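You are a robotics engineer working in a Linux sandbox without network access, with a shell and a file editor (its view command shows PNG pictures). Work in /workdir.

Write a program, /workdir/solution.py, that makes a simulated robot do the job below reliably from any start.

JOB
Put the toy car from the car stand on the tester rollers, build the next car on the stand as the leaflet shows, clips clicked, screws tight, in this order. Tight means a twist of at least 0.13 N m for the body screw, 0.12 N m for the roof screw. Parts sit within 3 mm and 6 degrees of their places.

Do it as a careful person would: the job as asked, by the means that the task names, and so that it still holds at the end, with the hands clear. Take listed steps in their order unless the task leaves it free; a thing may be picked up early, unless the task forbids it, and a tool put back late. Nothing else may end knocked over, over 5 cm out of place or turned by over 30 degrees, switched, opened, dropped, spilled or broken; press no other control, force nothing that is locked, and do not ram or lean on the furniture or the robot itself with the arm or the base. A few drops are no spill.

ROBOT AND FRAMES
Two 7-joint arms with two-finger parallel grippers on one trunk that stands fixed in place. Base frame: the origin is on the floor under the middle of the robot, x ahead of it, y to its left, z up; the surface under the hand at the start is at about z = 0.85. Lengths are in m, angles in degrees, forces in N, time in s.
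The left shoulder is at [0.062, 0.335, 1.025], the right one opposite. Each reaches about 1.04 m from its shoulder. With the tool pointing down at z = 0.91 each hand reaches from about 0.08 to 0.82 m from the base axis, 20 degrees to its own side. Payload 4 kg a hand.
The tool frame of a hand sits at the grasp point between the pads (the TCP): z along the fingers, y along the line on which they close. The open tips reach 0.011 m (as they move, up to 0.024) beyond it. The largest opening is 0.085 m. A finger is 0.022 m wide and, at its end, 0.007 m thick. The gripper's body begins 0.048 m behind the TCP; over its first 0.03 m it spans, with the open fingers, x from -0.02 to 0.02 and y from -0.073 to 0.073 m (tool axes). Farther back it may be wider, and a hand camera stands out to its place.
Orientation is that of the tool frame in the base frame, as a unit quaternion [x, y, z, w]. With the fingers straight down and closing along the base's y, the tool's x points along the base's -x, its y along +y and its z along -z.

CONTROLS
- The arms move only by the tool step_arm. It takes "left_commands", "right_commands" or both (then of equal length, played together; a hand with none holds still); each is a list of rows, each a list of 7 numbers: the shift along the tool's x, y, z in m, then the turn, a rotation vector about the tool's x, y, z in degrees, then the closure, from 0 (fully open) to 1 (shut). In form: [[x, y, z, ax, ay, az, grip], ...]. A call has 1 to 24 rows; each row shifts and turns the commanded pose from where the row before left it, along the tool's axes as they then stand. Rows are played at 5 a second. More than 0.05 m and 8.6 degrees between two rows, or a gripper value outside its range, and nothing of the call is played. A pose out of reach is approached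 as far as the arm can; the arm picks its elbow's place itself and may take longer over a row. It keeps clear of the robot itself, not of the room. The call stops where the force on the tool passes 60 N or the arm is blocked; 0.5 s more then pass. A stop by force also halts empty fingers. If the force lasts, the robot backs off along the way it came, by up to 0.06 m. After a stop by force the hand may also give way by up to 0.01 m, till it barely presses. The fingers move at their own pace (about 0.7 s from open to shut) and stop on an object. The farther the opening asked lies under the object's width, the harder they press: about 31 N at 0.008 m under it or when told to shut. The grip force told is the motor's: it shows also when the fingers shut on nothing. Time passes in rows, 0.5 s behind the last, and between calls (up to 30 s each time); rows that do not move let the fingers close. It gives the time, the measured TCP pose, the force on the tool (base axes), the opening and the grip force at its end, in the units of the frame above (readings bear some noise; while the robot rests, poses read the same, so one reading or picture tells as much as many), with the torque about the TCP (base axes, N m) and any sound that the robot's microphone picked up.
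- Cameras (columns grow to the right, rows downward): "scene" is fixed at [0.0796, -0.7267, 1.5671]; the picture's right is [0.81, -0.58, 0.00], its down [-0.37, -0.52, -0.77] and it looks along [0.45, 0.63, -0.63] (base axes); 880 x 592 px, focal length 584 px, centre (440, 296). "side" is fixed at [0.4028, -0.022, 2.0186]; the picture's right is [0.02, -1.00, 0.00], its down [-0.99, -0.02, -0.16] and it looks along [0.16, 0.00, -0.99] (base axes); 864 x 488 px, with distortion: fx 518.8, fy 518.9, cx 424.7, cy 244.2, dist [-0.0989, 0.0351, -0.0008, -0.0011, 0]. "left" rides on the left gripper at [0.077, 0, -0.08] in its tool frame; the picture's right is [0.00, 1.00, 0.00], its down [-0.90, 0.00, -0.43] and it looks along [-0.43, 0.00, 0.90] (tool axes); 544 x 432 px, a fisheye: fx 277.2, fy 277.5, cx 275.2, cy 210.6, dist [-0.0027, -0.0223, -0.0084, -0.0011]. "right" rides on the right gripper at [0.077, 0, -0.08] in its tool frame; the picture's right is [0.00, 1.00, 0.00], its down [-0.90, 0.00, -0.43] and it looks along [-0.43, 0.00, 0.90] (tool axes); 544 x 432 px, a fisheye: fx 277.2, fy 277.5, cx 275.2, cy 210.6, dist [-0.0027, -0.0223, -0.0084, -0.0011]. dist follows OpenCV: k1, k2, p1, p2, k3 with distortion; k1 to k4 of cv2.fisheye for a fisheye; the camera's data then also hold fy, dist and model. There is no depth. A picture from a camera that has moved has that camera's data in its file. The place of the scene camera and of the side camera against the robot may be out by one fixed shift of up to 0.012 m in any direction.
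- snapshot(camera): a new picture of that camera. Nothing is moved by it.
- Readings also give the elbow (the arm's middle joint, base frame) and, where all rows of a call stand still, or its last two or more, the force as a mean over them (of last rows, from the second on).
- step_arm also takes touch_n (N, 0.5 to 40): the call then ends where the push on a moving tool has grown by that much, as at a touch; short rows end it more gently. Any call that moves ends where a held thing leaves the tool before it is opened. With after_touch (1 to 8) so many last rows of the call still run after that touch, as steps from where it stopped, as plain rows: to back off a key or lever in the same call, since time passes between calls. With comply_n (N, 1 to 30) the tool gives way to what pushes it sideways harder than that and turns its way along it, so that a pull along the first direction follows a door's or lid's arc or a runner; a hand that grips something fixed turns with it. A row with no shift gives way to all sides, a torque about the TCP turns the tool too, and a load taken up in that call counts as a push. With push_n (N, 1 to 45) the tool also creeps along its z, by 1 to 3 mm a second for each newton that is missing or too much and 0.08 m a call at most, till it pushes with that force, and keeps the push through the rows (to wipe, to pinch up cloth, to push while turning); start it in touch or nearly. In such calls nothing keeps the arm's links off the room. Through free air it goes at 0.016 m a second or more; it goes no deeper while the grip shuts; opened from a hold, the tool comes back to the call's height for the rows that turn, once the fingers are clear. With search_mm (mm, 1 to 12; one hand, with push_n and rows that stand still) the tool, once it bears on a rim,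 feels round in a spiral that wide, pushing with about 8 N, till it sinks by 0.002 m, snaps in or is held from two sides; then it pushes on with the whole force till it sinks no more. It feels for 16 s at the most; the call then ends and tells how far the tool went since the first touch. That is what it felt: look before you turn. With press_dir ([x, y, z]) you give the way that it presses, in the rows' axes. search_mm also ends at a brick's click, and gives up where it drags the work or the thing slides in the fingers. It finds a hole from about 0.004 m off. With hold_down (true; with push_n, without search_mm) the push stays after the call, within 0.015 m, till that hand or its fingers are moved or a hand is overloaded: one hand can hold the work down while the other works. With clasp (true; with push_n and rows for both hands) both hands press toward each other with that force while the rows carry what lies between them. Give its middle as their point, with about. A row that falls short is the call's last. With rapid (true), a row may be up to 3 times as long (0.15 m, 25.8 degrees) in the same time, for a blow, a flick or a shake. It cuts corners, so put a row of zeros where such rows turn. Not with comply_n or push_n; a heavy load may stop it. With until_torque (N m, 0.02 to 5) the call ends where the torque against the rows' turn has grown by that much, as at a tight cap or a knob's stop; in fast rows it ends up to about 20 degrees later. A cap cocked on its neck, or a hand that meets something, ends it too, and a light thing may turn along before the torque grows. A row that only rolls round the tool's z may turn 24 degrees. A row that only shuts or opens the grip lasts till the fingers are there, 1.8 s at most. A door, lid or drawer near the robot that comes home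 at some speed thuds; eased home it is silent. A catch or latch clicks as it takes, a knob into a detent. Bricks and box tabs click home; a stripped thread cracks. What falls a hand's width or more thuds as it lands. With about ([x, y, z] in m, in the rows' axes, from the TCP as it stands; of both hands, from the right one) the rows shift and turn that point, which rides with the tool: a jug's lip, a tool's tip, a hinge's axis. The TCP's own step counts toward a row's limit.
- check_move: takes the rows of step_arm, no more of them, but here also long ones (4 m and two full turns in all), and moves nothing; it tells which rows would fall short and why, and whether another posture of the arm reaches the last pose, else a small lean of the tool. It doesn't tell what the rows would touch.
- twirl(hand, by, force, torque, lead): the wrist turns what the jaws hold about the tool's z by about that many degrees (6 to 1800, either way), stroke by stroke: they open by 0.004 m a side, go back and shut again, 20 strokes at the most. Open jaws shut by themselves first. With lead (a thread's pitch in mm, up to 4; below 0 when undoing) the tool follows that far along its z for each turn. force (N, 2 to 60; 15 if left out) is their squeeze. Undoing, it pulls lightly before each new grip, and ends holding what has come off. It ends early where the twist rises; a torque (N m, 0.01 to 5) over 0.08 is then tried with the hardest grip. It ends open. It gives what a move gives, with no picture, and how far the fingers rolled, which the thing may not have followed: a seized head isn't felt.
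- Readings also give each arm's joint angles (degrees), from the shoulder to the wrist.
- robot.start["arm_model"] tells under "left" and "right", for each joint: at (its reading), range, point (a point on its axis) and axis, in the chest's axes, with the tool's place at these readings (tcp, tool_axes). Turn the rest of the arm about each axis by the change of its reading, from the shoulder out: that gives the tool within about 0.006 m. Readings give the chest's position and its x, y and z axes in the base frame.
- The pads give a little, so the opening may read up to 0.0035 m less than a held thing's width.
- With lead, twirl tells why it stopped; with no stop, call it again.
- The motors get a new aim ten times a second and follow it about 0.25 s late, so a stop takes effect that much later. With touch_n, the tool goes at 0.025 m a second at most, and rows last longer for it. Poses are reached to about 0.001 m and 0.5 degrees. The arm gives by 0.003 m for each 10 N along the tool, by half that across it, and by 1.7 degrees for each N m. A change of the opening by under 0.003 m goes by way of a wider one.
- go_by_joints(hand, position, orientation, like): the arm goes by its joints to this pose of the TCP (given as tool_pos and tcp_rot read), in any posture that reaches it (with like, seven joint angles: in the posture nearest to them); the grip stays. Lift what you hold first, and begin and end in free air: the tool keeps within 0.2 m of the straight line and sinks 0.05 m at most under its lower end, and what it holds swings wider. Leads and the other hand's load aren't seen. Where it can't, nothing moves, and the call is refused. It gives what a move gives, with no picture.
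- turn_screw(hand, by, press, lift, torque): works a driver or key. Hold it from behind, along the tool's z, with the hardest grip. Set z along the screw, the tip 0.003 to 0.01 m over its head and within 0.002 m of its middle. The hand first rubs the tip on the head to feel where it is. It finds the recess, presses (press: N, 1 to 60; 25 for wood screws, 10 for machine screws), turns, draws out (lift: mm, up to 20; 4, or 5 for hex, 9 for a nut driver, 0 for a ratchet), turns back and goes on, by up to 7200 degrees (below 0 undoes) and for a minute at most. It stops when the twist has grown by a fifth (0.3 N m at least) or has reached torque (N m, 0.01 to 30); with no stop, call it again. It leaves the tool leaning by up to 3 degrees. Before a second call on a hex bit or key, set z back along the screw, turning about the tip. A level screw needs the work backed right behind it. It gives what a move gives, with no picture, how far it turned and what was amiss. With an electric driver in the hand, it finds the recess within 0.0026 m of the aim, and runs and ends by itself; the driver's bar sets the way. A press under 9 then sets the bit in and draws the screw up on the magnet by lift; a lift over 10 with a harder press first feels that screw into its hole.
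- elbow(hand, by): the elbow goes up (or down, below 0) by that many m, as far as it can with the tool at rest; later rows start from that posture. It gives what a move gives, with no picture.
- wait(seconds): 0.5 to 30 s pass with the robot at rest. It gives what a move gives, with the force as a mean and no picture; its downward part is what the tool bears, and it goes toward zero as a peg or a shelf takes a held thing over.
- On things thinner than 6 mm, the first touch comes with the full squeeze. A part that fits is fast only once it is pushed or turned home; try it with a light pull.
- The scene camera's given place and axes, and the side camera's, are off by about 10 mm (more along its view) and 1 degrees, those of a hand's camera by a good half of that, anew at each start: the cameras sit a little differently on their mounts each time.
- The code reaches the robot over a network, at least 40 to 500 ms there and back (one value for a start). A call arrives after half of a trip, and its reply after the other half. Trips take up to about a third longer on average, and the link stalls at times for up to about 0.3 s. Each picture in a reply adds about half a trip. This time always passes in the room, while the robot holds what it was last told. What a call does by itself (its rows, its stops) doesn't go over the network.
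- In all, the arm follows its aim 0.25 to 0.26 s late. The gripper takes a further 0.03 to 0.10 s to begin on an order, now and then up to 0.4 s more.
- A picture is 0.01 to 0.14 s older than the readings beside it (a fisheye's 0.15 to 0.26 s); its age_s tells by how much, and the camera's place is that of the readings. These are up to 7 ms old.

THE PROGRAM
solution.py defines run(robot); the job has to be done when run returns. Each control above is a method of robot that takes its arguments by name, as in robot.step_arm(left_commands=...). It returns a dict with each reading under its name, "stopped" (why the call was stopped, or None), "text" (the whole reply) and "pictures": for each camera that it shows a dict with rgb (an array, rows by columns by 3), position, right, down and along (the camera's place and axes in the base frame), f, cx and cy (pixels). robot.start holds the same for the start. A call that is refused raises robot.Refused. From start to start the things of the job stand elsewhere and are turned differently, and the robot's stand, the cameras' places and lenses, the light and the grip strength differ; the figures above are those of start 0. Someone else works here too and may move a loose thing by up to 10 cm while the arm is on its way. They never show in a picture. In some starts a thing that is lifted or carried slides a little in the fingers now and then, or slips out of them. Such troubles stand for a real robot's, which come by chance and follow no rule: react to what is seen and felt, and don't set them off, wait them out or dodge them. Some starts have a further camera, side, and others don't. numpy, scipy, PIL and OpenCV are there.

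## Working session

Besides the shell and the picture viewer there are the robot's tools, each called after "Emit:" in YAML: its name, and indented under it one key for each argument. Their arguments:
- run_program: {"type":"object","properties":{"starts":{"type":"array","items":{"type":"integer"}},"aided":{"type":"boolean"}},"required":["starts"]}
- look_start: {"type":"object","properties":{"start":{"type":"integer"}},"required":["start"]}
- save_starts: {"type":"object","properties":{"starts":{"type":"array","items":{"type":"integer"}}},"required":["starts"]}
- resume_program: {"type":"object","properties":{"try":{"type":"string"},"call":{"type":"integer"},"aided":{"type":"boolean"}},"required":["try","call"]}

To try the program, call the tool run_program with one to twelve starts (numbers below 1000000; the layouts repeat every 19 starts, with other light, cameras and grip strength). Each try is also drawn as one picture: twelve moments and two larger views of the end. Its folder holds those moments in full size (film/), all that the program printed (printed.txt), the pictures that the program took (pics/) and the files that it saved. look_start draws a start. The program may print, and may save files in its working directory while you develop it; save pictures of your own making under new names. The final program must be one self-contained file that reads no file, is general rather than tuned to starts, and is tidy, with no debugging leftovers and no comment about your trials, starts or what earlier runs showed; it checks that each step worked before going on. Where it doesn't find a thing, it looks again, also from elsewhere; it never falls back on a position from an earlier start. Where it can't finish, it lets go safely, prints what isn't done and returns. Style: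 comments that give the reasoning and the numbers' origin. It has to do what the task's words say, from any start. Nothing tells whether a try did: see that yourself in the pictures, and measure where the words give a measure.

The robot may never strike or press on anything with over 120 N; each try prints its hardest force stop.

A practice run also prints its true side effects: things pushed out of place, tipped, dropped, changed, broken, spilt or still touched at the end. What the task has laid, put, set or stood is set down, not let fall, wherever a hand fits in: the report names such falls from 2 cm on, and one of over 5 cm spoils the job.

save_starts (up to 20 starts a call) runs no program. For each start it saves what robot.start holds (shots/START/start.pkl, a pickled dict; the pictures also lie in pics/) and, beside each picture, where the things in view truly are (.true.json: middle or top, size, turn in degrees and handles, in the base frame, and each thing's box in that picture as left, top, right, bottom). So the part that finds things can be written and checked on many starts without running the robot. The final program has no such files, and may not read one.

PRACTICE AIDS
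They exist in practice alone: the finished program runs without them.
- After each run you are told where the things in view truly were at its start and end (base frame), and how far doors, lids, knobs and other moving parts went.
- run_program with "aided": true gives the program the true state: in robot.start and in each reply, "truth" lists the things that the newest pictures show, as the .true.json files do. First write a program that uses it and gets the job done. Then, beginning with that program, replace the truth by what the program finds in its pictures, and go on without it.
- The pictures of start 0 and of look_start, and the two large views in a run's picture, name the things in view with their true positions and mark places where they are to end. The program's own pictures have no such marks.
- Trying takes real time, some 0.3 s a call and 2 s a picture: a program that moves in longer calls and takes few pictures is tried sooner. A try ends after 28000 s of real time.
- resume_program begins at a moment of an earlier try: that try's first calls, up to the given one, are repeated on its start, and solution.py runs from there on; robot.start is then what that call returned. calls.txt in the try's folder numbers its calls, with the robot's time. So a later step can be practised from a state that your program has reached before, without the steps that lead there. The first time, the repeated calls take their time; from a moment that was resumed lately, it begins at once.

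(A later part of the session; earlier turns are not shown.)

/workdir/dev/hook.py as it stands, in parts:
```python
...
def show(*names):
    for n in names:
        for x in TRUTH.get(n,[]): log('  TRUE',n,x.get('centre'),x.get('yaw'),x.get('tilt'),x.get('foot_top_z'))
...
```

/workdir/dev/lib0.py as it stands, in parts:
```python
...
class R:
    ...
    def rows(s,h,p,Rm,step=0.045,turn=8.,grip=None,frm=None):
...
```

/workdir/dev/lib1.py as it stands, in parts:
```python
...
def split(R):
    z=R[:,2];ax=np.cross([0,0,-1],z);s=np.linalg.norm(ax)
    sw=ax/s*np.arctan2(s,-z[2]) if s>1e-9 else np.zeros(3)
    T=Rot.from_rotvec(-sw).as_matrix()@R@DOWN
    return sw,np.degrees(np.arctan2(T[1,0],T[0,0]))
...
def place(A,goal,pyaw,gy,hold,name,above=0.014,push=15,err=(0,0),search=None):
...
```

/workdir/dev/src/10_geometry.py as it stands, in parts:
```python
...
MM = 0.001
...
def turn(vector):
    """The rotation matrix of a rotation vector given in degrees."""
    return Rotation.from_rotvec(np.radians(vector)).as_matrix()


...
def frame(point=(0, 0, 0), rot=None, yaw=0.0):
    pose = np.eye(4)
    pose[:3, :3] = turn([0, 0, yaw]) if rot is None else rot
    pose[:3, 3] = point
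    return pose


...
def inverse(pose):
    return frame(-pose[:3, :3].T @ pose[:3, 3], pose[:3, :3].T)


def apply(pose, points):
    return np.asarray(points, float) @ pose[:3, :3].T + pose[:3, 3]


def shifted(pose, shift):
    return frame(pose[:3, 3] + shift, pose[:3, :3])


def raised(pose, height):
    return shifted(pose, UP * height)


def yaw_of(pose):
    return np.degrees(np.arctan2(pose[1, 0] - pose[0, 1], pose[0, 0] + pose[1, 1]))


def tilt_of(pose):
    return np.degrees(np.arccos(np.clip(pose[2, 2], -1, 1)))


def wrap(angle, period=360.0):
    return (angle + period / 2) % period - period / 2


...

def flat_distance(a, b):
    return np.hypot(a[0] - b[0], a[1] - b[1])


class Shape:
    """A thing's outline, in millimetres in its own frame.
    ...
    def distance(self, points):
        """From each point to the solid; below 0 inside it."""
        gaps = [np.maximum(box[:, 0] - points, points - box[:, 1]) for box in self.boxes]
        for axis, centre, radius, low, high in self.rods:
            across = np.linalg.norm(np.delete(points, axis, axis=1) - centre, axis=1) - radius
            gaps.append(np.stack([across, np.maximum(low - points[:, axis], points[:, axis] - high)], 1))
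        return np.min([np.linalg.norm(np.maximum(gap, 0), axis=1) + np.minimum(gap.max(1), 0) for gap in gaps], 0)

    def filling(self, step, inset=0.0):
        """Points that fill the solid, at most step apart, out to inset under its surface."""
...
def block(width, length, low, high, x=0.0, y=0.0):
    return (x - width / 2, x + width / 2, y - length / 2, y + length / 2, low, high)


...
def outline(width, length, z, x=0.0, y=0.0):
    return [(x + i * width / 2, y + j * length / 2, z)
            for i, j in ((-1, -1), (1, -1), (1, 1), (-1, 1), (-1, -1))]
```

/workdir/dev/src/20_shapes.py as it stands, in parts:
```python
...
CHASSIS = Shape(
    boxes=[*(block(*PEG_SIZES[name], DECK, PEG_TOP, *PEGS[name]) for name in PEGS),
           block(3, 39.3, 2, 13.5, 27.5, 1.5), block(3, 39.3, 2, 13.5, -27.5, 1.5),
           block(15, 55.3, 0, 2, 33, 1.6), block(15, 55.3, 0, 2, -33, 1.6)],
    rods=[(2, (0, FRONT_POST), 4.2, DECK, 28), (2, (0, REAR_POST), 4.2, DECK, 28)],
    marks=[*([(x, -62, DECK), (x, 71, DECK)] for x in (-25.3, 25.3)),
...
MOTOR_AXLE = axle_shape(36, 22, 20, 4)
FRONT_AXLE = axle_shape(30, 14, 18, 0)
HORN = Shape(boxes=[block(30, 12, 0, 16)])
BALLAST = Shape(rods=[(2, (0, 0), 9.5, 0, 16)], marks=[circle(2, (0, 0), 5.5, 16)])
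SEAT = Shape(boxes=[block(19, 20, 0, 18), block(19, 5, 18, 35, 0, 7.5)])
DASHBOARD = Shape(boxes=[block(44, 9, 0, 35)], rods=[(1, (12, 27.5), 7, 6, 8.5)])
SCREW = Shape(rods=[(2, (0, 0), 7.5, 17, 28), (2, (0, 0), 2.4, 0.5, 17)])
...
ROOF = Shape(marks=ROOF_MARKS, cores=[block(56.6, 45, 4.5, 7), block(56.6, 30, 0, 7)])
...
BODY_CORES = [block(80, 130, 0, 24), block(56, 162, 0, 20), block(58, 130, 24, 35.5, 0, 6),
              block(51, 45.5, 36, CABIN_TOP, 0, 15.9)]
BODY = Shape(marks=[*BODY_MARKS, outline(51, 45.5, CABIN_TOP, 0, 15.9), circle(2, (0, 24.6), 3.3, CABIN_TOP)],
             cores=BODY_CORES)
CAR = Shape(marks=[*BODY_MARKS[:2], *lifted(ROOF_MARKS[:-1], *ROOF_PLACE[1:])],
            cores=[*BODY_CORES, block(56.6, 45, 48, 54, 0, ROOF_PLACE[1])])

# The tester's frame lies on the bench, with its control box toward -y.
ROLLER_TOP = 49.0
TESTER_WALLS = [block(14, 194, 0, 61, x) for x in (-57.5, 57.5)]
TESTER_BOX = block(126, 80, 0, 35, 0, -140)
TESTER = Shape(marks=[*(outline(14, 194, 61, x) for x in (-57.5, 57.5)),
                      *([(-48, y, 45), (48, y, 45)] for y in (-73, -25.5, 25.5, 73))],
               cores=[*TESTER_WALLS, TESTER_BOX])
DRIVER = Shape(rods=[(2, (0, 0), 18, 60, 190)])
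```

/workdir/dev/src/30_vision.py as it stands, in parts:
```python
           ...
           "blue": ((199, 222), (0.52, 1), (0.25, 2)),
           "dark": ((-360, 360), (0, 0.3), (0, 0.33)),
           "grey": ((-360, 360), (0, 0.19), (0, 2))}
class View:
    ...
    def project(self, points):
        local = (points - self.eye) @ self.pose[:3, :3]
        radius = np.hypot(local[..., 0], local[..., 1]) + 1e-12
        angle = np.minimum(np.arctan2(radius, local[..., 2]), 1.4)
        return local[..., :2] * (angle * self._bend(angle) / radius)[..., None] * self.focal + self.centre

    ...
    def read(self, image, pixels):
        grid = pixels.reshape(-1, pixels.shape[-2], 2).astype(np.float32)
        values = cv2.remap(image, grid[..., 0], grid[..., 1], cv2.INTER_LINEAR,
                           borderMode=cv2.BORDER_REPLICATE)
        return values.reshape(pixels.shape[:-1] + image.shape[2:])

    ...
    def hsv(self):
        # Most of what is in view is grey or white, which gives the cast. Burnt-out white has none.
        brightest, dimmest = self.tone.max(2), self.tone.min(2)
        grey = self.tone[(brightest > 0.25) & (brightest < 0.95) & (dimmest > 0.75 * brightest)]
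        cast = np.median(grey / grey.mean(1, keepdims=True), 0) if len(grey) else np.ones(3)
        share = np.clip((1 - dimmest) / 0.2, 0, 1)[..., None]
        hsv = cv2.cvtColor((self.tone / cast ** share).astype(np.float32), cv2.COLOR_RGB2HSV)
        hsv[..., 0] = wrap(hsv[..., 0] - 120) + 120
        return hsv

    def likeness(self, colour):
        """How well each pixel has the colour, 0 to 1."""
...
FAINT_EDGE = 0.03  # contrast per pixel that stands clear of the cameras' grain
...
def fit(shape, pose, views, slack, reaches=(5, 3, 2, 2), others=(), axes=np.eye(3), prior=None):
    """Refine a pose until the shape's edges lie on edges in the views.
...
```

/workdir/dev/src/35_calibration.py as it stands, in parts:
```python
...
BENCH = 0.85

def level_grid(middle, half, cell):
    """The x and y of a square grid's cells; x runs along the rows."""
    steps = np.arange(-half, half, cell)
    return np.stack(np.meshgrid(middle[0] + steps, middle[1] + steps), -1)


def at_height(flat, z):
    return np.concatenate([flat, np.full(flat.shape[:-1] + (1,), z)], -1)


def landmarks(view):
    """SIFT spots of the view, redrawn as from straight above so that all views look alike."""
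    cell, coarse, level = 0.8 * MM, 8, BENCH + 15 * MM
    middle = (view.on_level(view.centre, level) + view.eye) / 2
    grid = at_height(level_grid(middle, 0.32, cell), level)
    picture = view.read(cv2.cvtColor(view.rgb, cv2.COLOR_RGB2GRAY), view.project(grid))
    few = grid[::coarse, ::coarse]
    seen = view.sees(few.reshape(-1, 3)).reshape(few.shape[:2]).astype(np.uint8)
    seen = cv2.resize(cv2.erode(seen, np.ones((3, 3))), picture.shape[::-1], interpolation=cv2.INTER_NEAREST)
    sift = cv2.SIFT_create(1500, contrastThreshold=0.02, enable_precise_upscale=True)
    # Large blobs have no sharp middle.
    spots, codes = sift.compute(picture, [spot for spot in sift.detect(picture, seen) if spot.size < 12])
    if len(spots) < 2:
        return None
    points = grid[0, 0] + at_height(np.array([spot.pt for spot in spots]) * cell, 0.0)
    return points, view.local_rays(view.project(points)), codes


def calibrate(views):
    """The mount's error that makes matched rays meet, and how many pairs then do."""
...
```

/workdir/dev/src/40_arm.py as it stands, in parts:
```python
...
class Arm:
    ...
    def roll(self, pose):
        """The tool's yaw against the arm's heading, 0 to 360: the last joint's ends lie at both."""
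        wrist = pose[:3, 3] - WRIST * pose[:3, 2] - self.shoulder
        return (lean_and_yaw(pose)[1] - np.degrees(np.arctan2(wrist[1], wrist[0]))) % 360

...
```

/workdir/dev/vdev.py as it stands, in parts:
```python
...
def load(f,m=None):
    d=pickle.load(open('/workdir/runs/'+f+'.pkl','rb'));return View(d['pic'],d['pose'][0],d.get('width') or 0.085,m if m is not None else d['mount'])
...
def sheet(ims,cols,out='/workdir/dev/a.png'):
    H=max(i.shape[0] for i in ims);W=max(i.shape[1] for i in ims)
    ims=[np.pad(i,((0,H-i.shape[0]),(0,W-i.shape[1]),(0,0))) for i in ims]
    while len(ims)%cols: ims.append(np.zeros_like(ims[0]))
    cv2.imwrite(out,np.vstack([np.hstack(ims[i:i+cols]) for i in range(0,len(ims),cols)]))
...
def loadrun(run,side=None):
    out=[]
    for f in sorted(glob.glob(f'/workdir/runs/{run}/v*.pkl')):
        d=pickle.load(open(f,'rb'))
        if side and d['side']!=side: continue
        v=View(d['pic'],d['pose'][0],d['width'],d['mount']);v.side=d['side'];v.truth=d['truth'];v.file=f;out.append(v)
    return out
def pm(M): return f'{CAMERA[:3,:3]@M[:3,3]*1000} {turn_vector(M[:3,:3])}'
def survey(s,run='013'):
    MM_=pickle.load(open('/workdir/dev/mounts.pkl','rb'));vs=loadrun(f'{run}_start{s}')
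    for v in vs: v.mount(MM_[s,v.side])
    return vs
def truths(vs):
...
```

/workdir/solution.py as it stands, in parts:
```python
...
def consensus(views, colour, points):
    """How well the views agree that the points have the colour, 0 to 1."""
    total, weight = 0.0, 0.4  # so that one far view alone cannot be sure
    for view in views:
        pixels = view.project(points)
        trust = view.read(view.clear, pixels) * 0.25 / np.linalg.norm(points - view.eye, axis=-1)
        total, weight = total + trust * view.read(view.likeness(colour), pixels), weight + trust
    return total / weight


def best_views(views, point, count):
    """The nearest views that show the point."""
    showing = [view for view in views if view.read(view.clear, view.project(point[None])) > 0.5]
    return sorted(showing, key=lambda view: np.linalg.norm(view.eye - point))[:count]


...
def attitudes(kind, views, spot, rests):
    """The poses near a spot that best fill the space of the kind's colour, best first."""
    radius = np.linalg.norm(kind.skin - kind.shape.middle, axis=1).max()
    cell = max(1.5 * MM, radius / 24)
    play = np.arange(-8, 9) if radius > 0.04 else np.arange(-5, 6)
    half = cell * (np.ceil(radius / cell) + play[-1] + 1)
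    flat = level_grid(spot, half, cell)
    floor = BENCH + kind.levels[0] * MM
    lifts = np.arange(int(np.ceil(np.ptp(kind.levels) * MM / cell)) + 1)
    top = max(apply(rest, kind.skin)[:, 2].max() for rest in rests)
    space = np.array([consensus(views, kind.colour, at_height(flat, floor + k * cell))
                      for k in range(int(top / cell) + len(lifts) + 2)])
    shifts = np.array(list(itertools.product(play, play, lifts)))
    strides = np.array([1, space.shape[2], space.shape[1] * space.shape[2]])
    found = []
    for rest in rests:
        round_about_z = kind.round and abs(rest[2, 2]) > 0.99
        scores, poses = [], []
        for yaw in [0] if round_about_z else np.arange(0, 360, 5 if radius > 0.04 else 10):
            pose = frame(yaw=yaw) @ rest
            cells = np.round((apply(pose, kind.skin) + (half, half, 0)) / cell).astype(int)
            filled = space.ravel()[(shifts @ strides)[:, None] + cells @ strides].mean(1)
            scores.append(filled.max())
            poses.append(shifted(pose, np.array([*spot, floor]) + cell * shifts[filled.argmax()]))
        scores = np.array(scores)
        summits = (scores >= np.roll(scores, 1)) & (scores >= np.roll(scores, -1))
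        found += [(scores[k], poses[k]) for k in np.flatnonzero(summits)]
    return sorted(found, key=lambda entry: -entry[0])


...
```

```bash
cd /workdir; cat > dev/t5.py <<'E'
exec(open('/workdir/dev/vdev.py').read())
M=pickle.load(open('/workdir/dev/mounts.pkl','rb'))
for s in range(27,38):
    V=loadrun(f'017_start{s}');o=''
    for side in('left','right'):
        vs=[v for v in V if v.side==side];m,n=calibrate(vs);M[s,side]=m;o+=f' {pm(m)} {n}'
    print(s,o)
pickle.dump(M,open('/workdir/dev/mounts.pkl','wb'))
E
python3 dev/t5.py; sed -i "s/def survey(s,run='013'):/def survey(s):\n    run='013' if s<27 else '017'/" dev/vdev.py; cat > dev/t4.py <<'E'
exec(open('/workdir/dev/vdev.py').read())
ims=[]
for s in(27,28,30):
    V=survey(s);ims+=[cv2.resize(v.rgb[:,:,::-1],None,fx=0.7,fy=0.7,interpolation=cv2.INTER_AREA) for v in V[2:4]+V[-3:]]
sheet(ims,5)
E
python3 dev/t4.py
```

```text
27  [-7.61  2.93 -0.14] [ 0.13 -0.52  0.51] 311 [  2.63   3.56 -12.52] [ 0.12 -0.23 -0.57] 691
28  [ 6.68  6.52 -5.58] [ 0.8   0.05 -0.2 ] 200 [ 4.77 -3.94 -3.43] [ 1.13  0.44 -0.21] 557
29  [-11.91   1.68  14.3 ] [-0.02  0.25  0.22] 289 [-6.64 -2.2   2.45] [-0.37 -0.82 -0.35] 673
30  [-6.92  3.1   5.1 ] [ 0.25  0.41 -0.23] 395 [ 4.39 -3.62 -3.8 ] [ 0.09 -0.13  0.67] 776
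31  [ 2.23  1.86 -6.17] [-0.49  0.13  0.11] 327 [-1.23  3.66 -1.14] [-0.65 -0.09  0.92] 620
32  [ 0.49  0.72 -0.03] [ 0.01 -0.25 -0.41] 325 [ 3.86 -2.91  1.76] [-0.19  0.16 -0.32] 482
33  [-6.34  0.77  9.59] [-0.84  0.03  0.43] 386 [  3.85  -0.46 -13.35] [ 0.47  0.76 -0.3 ] 785
34  [ 2.36  1.81 -0.2 ] [ 0.49 -0.51  0.08] 329 [-10.34  -5.21   6.19] [-0.06  0.43 -0.18] 583
35  [-4.35  4.81  6.65] [ 0.01 -0.22 -0.05] 164 [  9.23  -0.73 -10.86] [-0.68 -0.66 -0.95] 660
36  [-3.33 -1.4  -5.67] [-0.4   0.3  -0.27] 359 [ 0.16  0.78 -8.47] [-0.04 -0.11 -0.18] 459
37  [-5.57 -2.76 -1.11] [ 0.05 -0.02 -0.34] 453 [-3.42  5.41 -1.76] [-0.17 -0.04 -0.13] 825
```

View /workdir/dev/a.png

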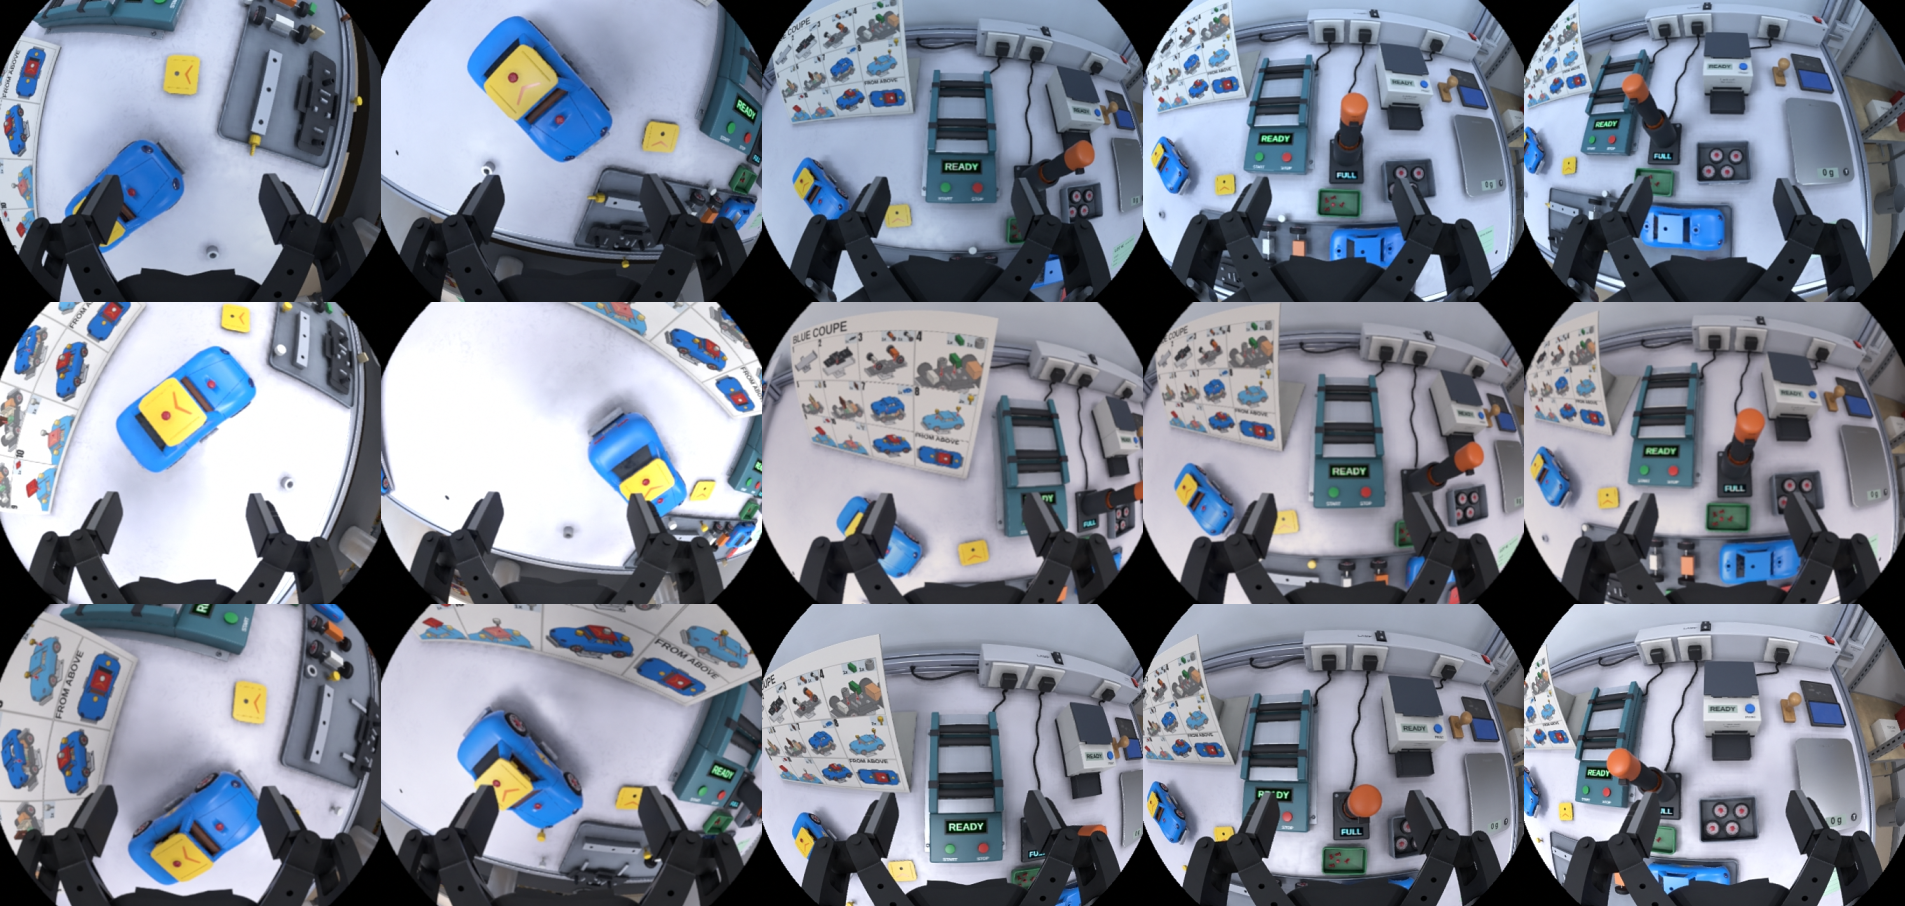

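```bash
cd /workdir; python3 - <<'E'
import re
p='dev/src/20_shapes.py';s=open(p).read()
a=s.index("# The tester's frame")
s=s[:a]+'''# The tester's frame lies on the bench, with its control box toward -y.
ROLLER_TOP = 49.0
TESTER_CORES = [block(14, 194, 0, 61, -57.5), block(14, 194, 0, 61, 57.5), block(126, 80, 0, 35, 0, -140)]
TESTER = Shape(marks=[outline(14, 194, 61, x) for x in (-57.5, 57.5)], cores=TESTER_CORES,
               rods=[(0, (y, ROLLER_TOP - 10), 10, -52, 52) for y in (-63.8, -35.8, 35.8, 63.8)])

# The electric driver is not used, but it stands 0.21 m tall among the things.
DRIVER_CAP = (2, (0, 0), 18, 180, 208)
DRIVER = Shape(rods=[DRIVER_CAP], cores=[block(32, 32, 0, 180)])
'''
open(p,'w').write(s)
p='dev/src/30_vision.py';s=open(p).read()
s=s.replace('''        hsv[..., 0] = wrap(hsv[..., 0] - 120) + 120
''','''        hsv[..., 0] = wrap(hsv[..., 0] - 120) + 120
        hsv[..., 2] /= np.percentile(hsv[..., 2][self.clear > 0.5], 92)  # the white bench counts as 1
''')
s=s.replace('"dark": ((-360, 360), (0, 0.3), (0, 0.33))','"dark": ((-360, 360), (0, 0.3), (0, 0.37))')
open(p,'w').write(s)
E
cat > dev/src/37_finding.py <<'E'

# ----------------------------------------------------------------------------
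# Finding a thing: where its colour shows from all sides, how it would have to
# lie to fill that space, and whether its edges are there.
# ----------------------------------------------------------------------------

ROUND = 24  # the symmetry of a round thing: a grasp every 15 degrees is choice enough


class Kind:
    """What a thing looks like and how it may lie.

    skin: the part of it that has the colour. levels: how high over the bench
    its lowest point may be, in mm. symmetry: in how many yaws it looks the
    same. tilt: by how many degrees it may lean. rings: radii of the circles
    on its top, for things whose colour does not set them off.
    """

    def __init__(self, shape, colour, skin=None, levels=(0, 5), symmetry=1, tilt=0.1, rings=(), topples=False):
        self.shape, self.colour, self.levels, self.symmetry = shape, colour, levels, symmetry
        self.tilt, self.rings = tilt, rings
        self.skin = (skin or shape).filling(max((skin or shape).radius / 3.5, 5 * MM), 1.5 * MM)
        self.large = shape.radius > 0.04
        turns = [(0, 0, 0)]
        if topples:
            sides = [(90, 0, 0), (0, 90, 0), (-90, 0, 0), (0, -90, 0)]
            turns += [*sides[:max(1, 4 // symmetry)], (180, 0, 0)]
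        self.rests = [self.resting(turn(vector)) for vector in turns]

    def resting(self, rot):
        """The pose with this orientation whose middle is over the origin and whose lowest point is at 0."""
        middle = rot @ self.shape.middle
        return frame([-middle[0], -middle[1], -(self.shape.corners @ rot[2]).min()], rot)

    def twins(self, pose):
        return [pose @ frame(yaw=360 * k / self.symmetry) for k in range(self.symmetry)]


def trust(view, points, pixels):
    """A view's say about points: none where the hand hides them, more where they are near."""
    return view.read(view.clear, pixels) * 0.25 / np.linalg.norm(points - view.eye, axis=-1)


def consensus(views, colour, points):
    """How well the views agree that the points have the colour, 0 to 1."""
    total, weight = 0.0, 0.4  # so that one far view alone cannot be sure
    for view in views:
        pixels = view.project(points)
        say = trust(view, points, pixels)
        total, weight = total + say * view.read(view.likeness(colour), pixels), weight + say
    return total / weight


def edge_field(views, area, cell, z):
    """The edges that lie on a level, as complex numbers: clearness, and twice the normal's angle."""
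    coarse = 8
    few = at_height(level_grid(area, cell * coarse), z)
    size = (few.shape[1] * coarse, few.shape[0] * coarse)
    field, clutter, weight = 0.0, 0.0, 0.5
    for view in views:
        pixels = view.project(few)
        say = cv2.resize(trust(view, few, pixels).astype(np.float32) ** 2, size)
        shade = np.sqrt(view.read(view.hsv[..., 2], cv2.resize(pixels, size)))
        slope = (cv2.Scharr(shade, -1, 1, 0) + 1j * cv2.Scharr(shade, -1, 0, 1)) / 32 * MM / cell
        edge = say * slope ** 2 / (np.abs(slope) ** 2 + (0.4 * FAINT_EDGE) ** 2)
        field, clutter, weight = field + edge, clutter + np.abs(edge), weight + say
    return cv2.resize(few[..., :2], size), field / weight, clutter / weight


def best_views(views, point, count):
    """The nearest views that show the point."""
    showing = [view for view in views if view.read(view.clear, view.project(point[None])) > 0.5]
    return sorted(showing, key=lambda view: np.linalg.norm(view.eye - point))[:count]


def summits(response, span, least):
    """The rows and columns of a map's peaks, the highest first."""
    peaks = np.argwhere((response == cv2.dilate(response, np.ones((span, span)))) & (response > least))
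    return [tuple(peak) for peak in peaks[np.argsort(-response[tuple(peaks.T)])]]


def colour_spots(kind, views, area):
    """Places where a patch of the kind's colour and size stands out."""
    cell = np.sqrt(np.prod(np.ptp(kind.skin, axis=0)[:2]) + (10 * MM) ** 2) / 6
    grid = level_grid(area, cell)
    heights = BENCH + np.linspace(*kind.levels, 3) * MM + apply(kind.rests[0], kind.skin)[:, 2].mean()
    agreed = np.max([consensus(views, kind.colour, at_height(grid, z)) for z in heights], 0).astype(np.float32)
    response = cv2.GaussianBlur(agreed, (0, 0), 1.6) - 0.6 * cv2.GaussianBlur(agreed, (0, 0), 7)
    return [grid[peak] for peak in summits(response, 5, 0.12)]


def ring_poses(kind, views, area):
    """Poses of an upright round thing at which the circles on its top show."""
    cell = 1.25 * MM
    steps = np.arange(-11, 12) * cell / MM
    around = steps + 1j * steps[:, None]
    band = sum(np.exp(-0.5 * (np.abs(around) - radius) ** 2) / radius for radius in kind.rings)
    kernel = band / band.sum() * np.exp(2j * np.angle(around))
    responses = []
    for level in kind.levels:
        grid, field, _ = edge_field(views, area, cell, BENCH + level * MM + kind.shape.high[2])
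        responses.append(sum(cv2.filter2D(part(field), -1, part(kernel)) for part in (np.real, np.imag)))
    best = np.argmax(responses, 0)
    return [frame([*grid[peak], BENCH + kind.levels[best[peak]] * MM])
            for peak in summits(np.max(responses, 0), 11, 0.15)]


def attitudes(kind, views, spot, rests):
    """The poses near a spot that best fill the space of the kind's colour, best first."""
    radius = np.linalg.norm(kind.skin - kind.shape.middle, axis=1).max()
    cell = max(1.5 * MM, radius / 24)
    play = np.arange(-8, 9) if kind.large else np.arange(-5, 6)
    half = cell * (np.ceil(radius / cell) + play[-1] + 1)
    flat = level_grid(square(spot, half), cell)
    floor = BENCH + kind.levels[0] * MM
    lifts = np.arange(int(np.ceil(np.ptp(kind.levels) * MM / cell)) + 1)
    top = max(apply(rest, kind.skin)[:, 2].max() for rest in rests)
    space = np.array([consensus(views, kind.colour, at_height(flat, floor + k * cell))
                      for k in range(int(top / cell) + len(lifts) + 2)])
    shifts = np.array(list(itertools.product(play, play, lifts)))
    strides = np.array([1, space.shape[2], space.shape[1] * space.shape[2]])
    found = []
    for rest in rests:
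        scores, poses = [], []
        for yaw in np.arange(0, 360 / kind.symmetry if abs(rest[2, 2]) > 0.99 else 360, 5 if kind.large else 15):
            pose = frame(yaw=yaw) @ rest
            cells = np.round((apply(pose, kind.skin) + (half, half, 0)) / cell).astype(int)
            filled = space.ravel()[(shifts @ strides)[:, None] + cells @ strides].mean(1)
            scores.append(filled.max())
            poses.append(shifted(pose, np.array([*spot, floor]) + cell * shifts[filled.argmax()]))
        scores = np.array(scores)
        found += [(scores[k], poses[k])
                  for k in np.flatnonzero((scores >= np.roll(scores, 1)) & (scores >= np.roll(scores, -1)))]
    found.sort(key=lambda entry: -entry[0])
    return [pose for filled, pose in found[:3 + len(rests)] if filled > max(0.2, 0.8 * found[0][0])]


def refine(kind, pose, views, others=()):
    """Fit a rough pose. Returns a score from 0 to 1, for which edges and colour both count, and the pose."""
    middle = apply(pose, kind.shape.middle)
    near = best_views(views, middle, 5)
    if len(near) < 2:
        return 0.0, pose
    beside = [(shape, place) for shape, place in others if flat_distance(place[:3, 3], middle) < shape.radius + 0.06]
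    reaches = (8, 5, 4, 3, 2, 2) if kind.large else (4, 3, 2, 2)
    tilt = kind.tilt if abs(pose[2, 2]) > 0.9 else 5
    pose, quality = fit(kind.shape, pose, near, (5, 5, 4, tilt, tilt, 10), reaches, beside)
    if kind.rings:
        return quality, pose
    return quality * np.sqrt(consensus(near, kind.colour, apply(pose, kind.skin)).mean()), pose


def find(kind, views, area, others=(), toppled=False):
    """Things of this kind in the area, as (score, pose), best first. others are known (shape, pose)."""
    def vacant(spot):
        return all(shape.distance(apply(inverse(pose), [[*spot, apply(pose, shape.middle)[2]]]))[0] > 3 * MM
                   for shape, pose in others)

    groups = []
    if kind.rings:
        groups += [[pose] for pose in ring_poses(kind, views, area) if vacant(pose[:2, 3])][:10]
    rests = kind.rests[bool(kind.rings):None if toppled else 1]
    if rests:
        for spot in list(filter(vacant, colour_spots(kind, views, area)))[:12 if kind.rings else 4]:
            near = best_views(views, np.array([*spot, BENCH + np.mean(kind.levels) * MM + kind.skin[:, 2].mean()]), 5)
            groups.append(attitudes(kind, near, spot, rests) if len(near) > 1 else [])
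    found = []
    for poses in filter(None, groups):
        best = max((refine(kind, pose, views, others) for pose in poses), key=first)
        if kind.symmetry == 1:
            # Most parts look much alike from both ends.
            middle = apply(best[1], kind.shape.middle)
            about = frame(middle, turn(180 * best[1][:3, 2])) @ frame(-middle)
            best = max(best, refine(kind, about @ best[1], views, others), key=first)
        found.append(best)
    distinct = []
    for score, pose in sorted(found, key=first, reverse=True):
        middle = apply(pose, kind.shape.middle)
        if all(flat_distance(middle, apply(other, kind.shape.middle)) > 12 * MM for _, other in distinct):
            distinct.append((score, pose))
    return distinct
E
python3 - <<'E'
p='/workdir/dev/src/35_calibration.py';s=open(p).read()
s=s.replace('''def level_grid(middle, half, cell):
    """The x and y of a square grid's cells; x runs along the rows."""
    steps = np.arange(-half, half, cell)
    return np.stack(np.meshgrid(middle[0] + steps, middle[1] + steps), -1)
''','''def square(middle, half):
    """An area, as (x0, x1, y0, y1)."""
    return middle[0] - half, middle[0] + half, middle[1] - half, middle[1] + half


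def level_grid(area, cell):
    """The x and y of a grid's cells; x runs along the rows."""
    return np.stack(np.meshgrid(np.arange(*area[:2], cell), np.arange(*area[2:], cell)), -1)
''').replace("level_grid(middle, 0.32, cell)","level_grid(square(middle, 0.32), cell)")
open(p,'w').write(s)
p='/workdir/dev/src/10_geometry.py';s=open(p).read()
s=s.replace('''def flat_distance(a, b):''','''def first(pair):
    return pair[0]


def flat_distance(a, b):''')
open(p,'w').write(s)
E
cat > dev/t2.py <<'E'
exec(open('/workdir/dev/vdev.py').read())
import time
cv2.setNumThreads(1)
HEAD=Shape(rods=[(2,(0,0),7.5,17,28)]);WHEELS=Shape(rods=[(0,(0,4),17,31,41),(0,(0,4),17,-41,-31)])
PA=(0.235,0.67,-0.56,0.45)
KS={'tester rollers':(Kind(TESTER,'teal',Shape(cores=TESTER_CORES),(0,0)),(0.6,1.0,-0.35,0.2)),
 'driver':(Kind(DRIVER,'orange',Shape(rods=[DRIVER_CAP]),(0,0),ROUND),(0.5,0.85,-0.5,0.05)),
 'toy car':(Kind(CAR,'blue',Shape(cores=BODY_CORES[:3]),(36,44)),(0.5,0.8,0.0,0.42)),
 'body shell':(Kind(BODY,'blue',levels=(0,8)),PA),'roof panel':(Kind(ROOF,'red',levels=(0,18)),PA),'motor axle':(Kind(MOTOR_AXLE,'orange',Shape(boxes=[block(36,22,0,20)]),(0,8)),PA),
 'chassis':(Kind(CHASSIS,'dark',levels=(0,16),tilt=5),PA),'front axle':(Kind(FRONT_AXLE,'dark',WHEELS,(0,8),2),PA),
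 'horn unit':(Kind(HORN,'green',symmetry=2,topples=True),PA),'bucket seat':(Kind(SEAT,'tan',topples=True),PA),'dashboard':(Kind(DASHBOARD,'brown',Shape(boxes=[block(44,9,0,35)]),topples=True),PA),
 'body screw':(Kind(SCREW,'yellow',HEAD,(0,4),ROUND,topples=True),PA),
 'ballast weight':(Kind(BALLAST,'grey',levels=(0,4),symmetry=ROUND,rings=(9.5,5.5),topples=True),PA),'roof screw':(Kind(SCREW,'grey',HEAD,(0,4),ROUND,rings=(7.5,),topples=True),PA)}
def gettruth(V):
    tr=truths(V);c=tr['toy car'][0];tr['toy car']=[raised(c,0.0035)]
    tr['tester rollers']=[frame([c[0,3]+.198,c[1,3]-.307,.85],yaw=-90)];tr['driver']=[frame([c[0,3]+.028,c[1,3]-.457,.85])];return tr
if __name__=='__main__':
  names=os.environ.get('N');res={}
  for s in map(int,sys.argv[1:]):
    V=survey(s);tr=gettruth(V);others=[]
    for n,(k,area) in KS.items():
        c=len(tr[n])
        if names and not any(x in n for x in names.split(',')): others+=[(k.shape,T) for T in tr[n]];continue
        t=time.time();f=find(k,V,area,others);o=''
        for i,(sc,T) in enumerate(f[:c+1]):
            E=min((inverse(G)@T for G in tr[n]),key=lambda E:np.linalg.norm(E[:3,3]))
            y=wrap(yaw_of(E),360/k.symmetry) if k.symmetry<9 else 0
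            o+=f' | {sc:.2f} '+(f'{np.round(E[:3,3]*1000,1)} y{y:.0f}'+(f' t{tilt_of(T):.0f}' if tilt_of(T)>.5 else '') if np.linalg.norm(E[:3,3])<0.02 else f'@{np.round(T[:3,3]*1000).astype(int)}' if i<c else '')
        print(f'{n:15s} {s} {time.time()-t:4.1f}s',o,flush=True);others+=[(k.shape,T) for _,T in f[:c]]
E
export OMP_NUM_THREADS=1 OPENBLAS_NUM_THREADS=1; (python3 dev/t2.py 27 28 29 > /tmp/a.txt 2>&1 & python3 dev/t2.py 30 33 37 > /tmp/b.txt 2>&1; wait); sort /tmp/a.txt /tmp/b.txt
```

```text
ballast weight  27  1.1s  | 0.77 [ 1.6 -0.9  1.3] y0 | 0.50 
ballast weight  28  1.2s  | 0.71 [-0.2 -0.6 -0.6] y0 | 0.46 
ballast weight  29  1.3s  | 0.80 [-0.2  0.1 -0.2] y0 | 0.51 
ballast weight  30  1.2s  | 0.79 [-0.1  0.1  0.1] y0 | 0.47 
ballast weight  33  1.5s  | 0.87 [-0.1 -0.2  0.1] y0 | 0.56 
ballast weight  37  0.9s  | 0.78 [ 0.1 -0.3 -0.2] y0 | 0.52 
body screw      27  1.1s  | 0.80 [-0.2 -0.5 -1.1] y0 | 0.40 [-7.2  3.5 -4.4] y0 | 0.20 
body screw      28  1.4s  | 0.76 [-0.  -0.1 -1.2] y0 | 0.75 [-0.2 -0.1 -1. ] y0 | 0.15 
body screw      29  1.0s  | 0.74 [-0.2  0.2 -0.8] y0 | 0.73 [ 0.3 -0.2 -0.9] y0 | 0.20 
body screw      30  1.4s  | 0.70 [-0.1 -0.5 -0.8] y0 | 0.68 [-0.  -0.4 -0.8] y0 | 0.18 
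body screw      33  1.2s  | 0.79 [ 0.   0.5 -0.5] y0 | 0.74 [ 0.1  0.2 -0.6] y0 | 0.23 
body screw      37  1.0s  | 0.76 [ 0.1  0.  -1. ] y0 | 0.72 [-0.2 -0.1 -0.7] y0 | 0.14 
body shell      27  0.6s  | 0.63 [-0.1 -0.6  0.4] y0
body shell      28  0.3s  | 0.54 [ 0.2 -0.3  0.1] y0
body shell      29  0.5s  | 0.59 [-0.3 -0.7  0.4] y0
body shell      30  0.3s  | 0.66 [-0.1 -0.6  0.2] y0
body shell      33  0.5s  | 0.56 [-0.3 -0.6  0.5] y0
body shell      37  0.6s  | 0.32 @[ 413 -587  858] | 0.25 [ -0.2 -15.   -0. ] y-0
bucket seat     27  3.2s  | 0.53 [ 0.1  0.3 -1.1] y-1 | 0.49 [-0.1  0.2 -1.1] y-3 | 0.16 
bucket seat     28  1.6s  | 0.62 [-0.7 -0.1 -1.2] y0 | 0.48 [ 0.5 -0.1 -1.4] y-1 | 0.20 
bucket seat     29  1.3s  | 0.59 [-0.6 -0.2 -0.9] y2 | 0.56 [-0.2  0.5 -1.2] y-1 | 0.23 
bucket seat     30  1.8s  | 0.63 [ 0.4  0.4 -0.6] y2 | 0.57 [-0.2  0.2 -0.6] y2 | 0.15 
bucket seat     33  1.7s  | 0.60 [-0.3  0.2 -0.7] y1 | 0.60 [-0.3 -0.3 -0.6] y1 | 0.20 
bucket seat     37  1.0s  | 0.57 [-0.2  0.  -0.8] y-1 | 0.45 [ 0.4 -1.3 -1. ] y-1 | 0.14 
chassis         27  6.6s  | 0.37 [-1.  -2.7 -6.2] y-1 t4 | 0.11 
chassis         28  5.2s  | 0.48 [-0.1 -0.3 -1. ] y-0 t1 | 0.11 
chassis         29  4.4s  | 0.38 [-0.2 -3.8  0.2] y-0 t1 | 0.24 
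chassis         30  7.6s  | 0.30 @[ 656 -166  846] | 0.30 [ 2.1 -4.3  3.2] y-3 t6
chassis         33  5.8s  | 0.43 [-0.2 -1.2  8.4] y179 t5 | 0.27 
chassis         37  4.6s  | 0.54 [ 0.2 -0.4 -1.3] y-0 | 0.26 
dashboard       27  1.8s  | 0.57 [-0.1 -1.2 -0.4] y-1
dashboard       28  1.1s  | 0.52 [ 1.1 -2.2 -1.2] y0
dashboard       29  1.0s  | 0.62 [-0.  -1.9 -0.5] y0
dashboard       30  1.1s  | 0.65 [-0.3 -2.  -0.1] y0
dashboard       33  1.0s  | 0.65 [ 0.3 -2.9  0.2] y0 | 0.15 
dashboard       37  0.8s  | 0.62 [ 0.5 -2.5  0.6] y-0
driver          27  1.2s  | 0.27 [19.6 -1.8 -1.3] y0 | 0.12 
driver          28  0.4s  | 0.27 @[ 685 -317  848]
driver          29  0.7s  | 0.26 @[ 687 -165  848]
driver          30  0.7s  | 0.26 @[ 636 -164  847]
driver          33  0.8s  | 0.26 @[ 687 -165  847]
driver          37  0.7s  | 0.21 @[ 640 -263  847]
front axle      27  1.9s  | 0.19 @[446  95 866] | 0.15 
front axle      28  1.4s  | 0.21 @[405 -27 864] | 0.17 
front axle      29  1.6s  | 0.23 @[401 125 862] | 0.22 
front axle      30  1.9s  | 0.22 @[322 115 865] | 0.21 
front axle      33  1.6s  | 0.25 @[409 228 871] | 0.20 
front axle      37  1.6s  | 0.21 @[ 473 -125  862] | 0.20 
horn unit       27  1.4s  | 0.66 [-0.   0.2 -0.3] y0 | 0.39 
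horn unit       28  1.0s  | 0.61 [-0.2 -0.3 -1.5] y1 | 0.39 
horn unit       29  0.7s  | 0.74 [-0.1 -0.4  0. ] y-0 | 0.37 
horn unit       30  1.2s  | 0.73 [-0.6 -0.9 -2.1] y1 | 0.42 
horn unit       33  1.2s  | 0.79 [ 0.2 -0.4 -0. ] y1 | 0.30 
horn unit       37  0.8s  | 0.75 [-0.   0.  -0.3] y1 | 0.44 
motor axle      27  2.2s  | 0.55 [-0.2 -0.1  0.3] y-0 | 0.15 
motor axle      28  0.9s  | 0.57 [-0.  -0.   0.1] y1 | 0.11 
motor axle      29  2.2s  | 0.59 [-0.3 -0.   0.3] y0 | 0.16 
motor axle      30  1.7s  | 0.58 [-0.3 -0.1  0.2] y-0 | 0.18 
motor axle      33  1.7s  | 0.56 [-0.1  0.   0.2] y-0 | 0.12 
motor axle      37  1.3s  | 0.56 [0.1 0.  1.2] y0 | 0.19 
roof panel      27  1.0s  | 0.77 [ 0.1 -0.7 -0.4] y-0
roof panel      28  0.4s  | 0.66 [ 0.1  0.2 -1.1] y-0
roof panel      29  0.8s  | 0.78 [-0.1  0.1 -0.9] y0
roof panel      30  0.7s  | 0.81 [-0.1 -0.4 -0.3] y-0
roof panel      33  0.7s  | 0.79 [-0.3  0.3 -0.7] y-0
roof panel      37  0.6s  | 0.70 [-0.2  0.5 -0.4] y-0
roof screw      27  0.8s  | 0.75 [-0.3  0.  -1.1] y0 | 0.68 
roof screw      28  1.3s  | 0.85 [-0.1  0.2 -1.4] y0 | 0.49 @[ 452 -169  851] | 0.44 
roof screw      29  1.3s  | 0.75 [ 0.   0.2 -0.9] y0 | 0.45 
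roof screw      30  1.4s  | 0.63 [-0.7 -0.5 -0.8] y0 | 0.49 
roof screw      33  1.4s  | 0.71 [ 0.1  0.1 -0.5] y0 | 0.57 
roof screw      37  0.9s  | 0.83 [ 0.6 -0.4 -1. ] y0 | 0.53 @[ 581 -371  854] | 0.52 
tester rollers  27  2.2s  | 0.26 @[840 -15 854]
tester rollers  28  1.4s  | 0.29 @[ 790 -164  853]
tester rollers  29  2.6s  | 0.38 @[815 -14 855]
tester rollers  30  4.1s  | 0.43 @[816 -14 848] | 0.23 
tester rollers  33  2.4s  | 0.31 @[790 -15 848]
tester rollers  37  2.1s  | 0.21 @[ 692 -116  850]
toy car         27  0.6s  | 0.31 [ 4.  -0.4 -0.8] y-2
toy car         28  0.9s  | 0.22 [  4.5 -11.2  -6.7] y-180 | 0.19 
toy car         29  0.7s  | 0.33 [ 7.  -1.   0.1] y-1
toy car         30  0.8s  | 0.23 [-3.3 -2.8 -5.6] y-4
toy car         33  0.6s  | 0.34 [ 6.7 -1.1  0.6] y1
toy car         37  1.0s  | 0.22 [  2.1 -13.2   1.1] y4 | 0.17 
```

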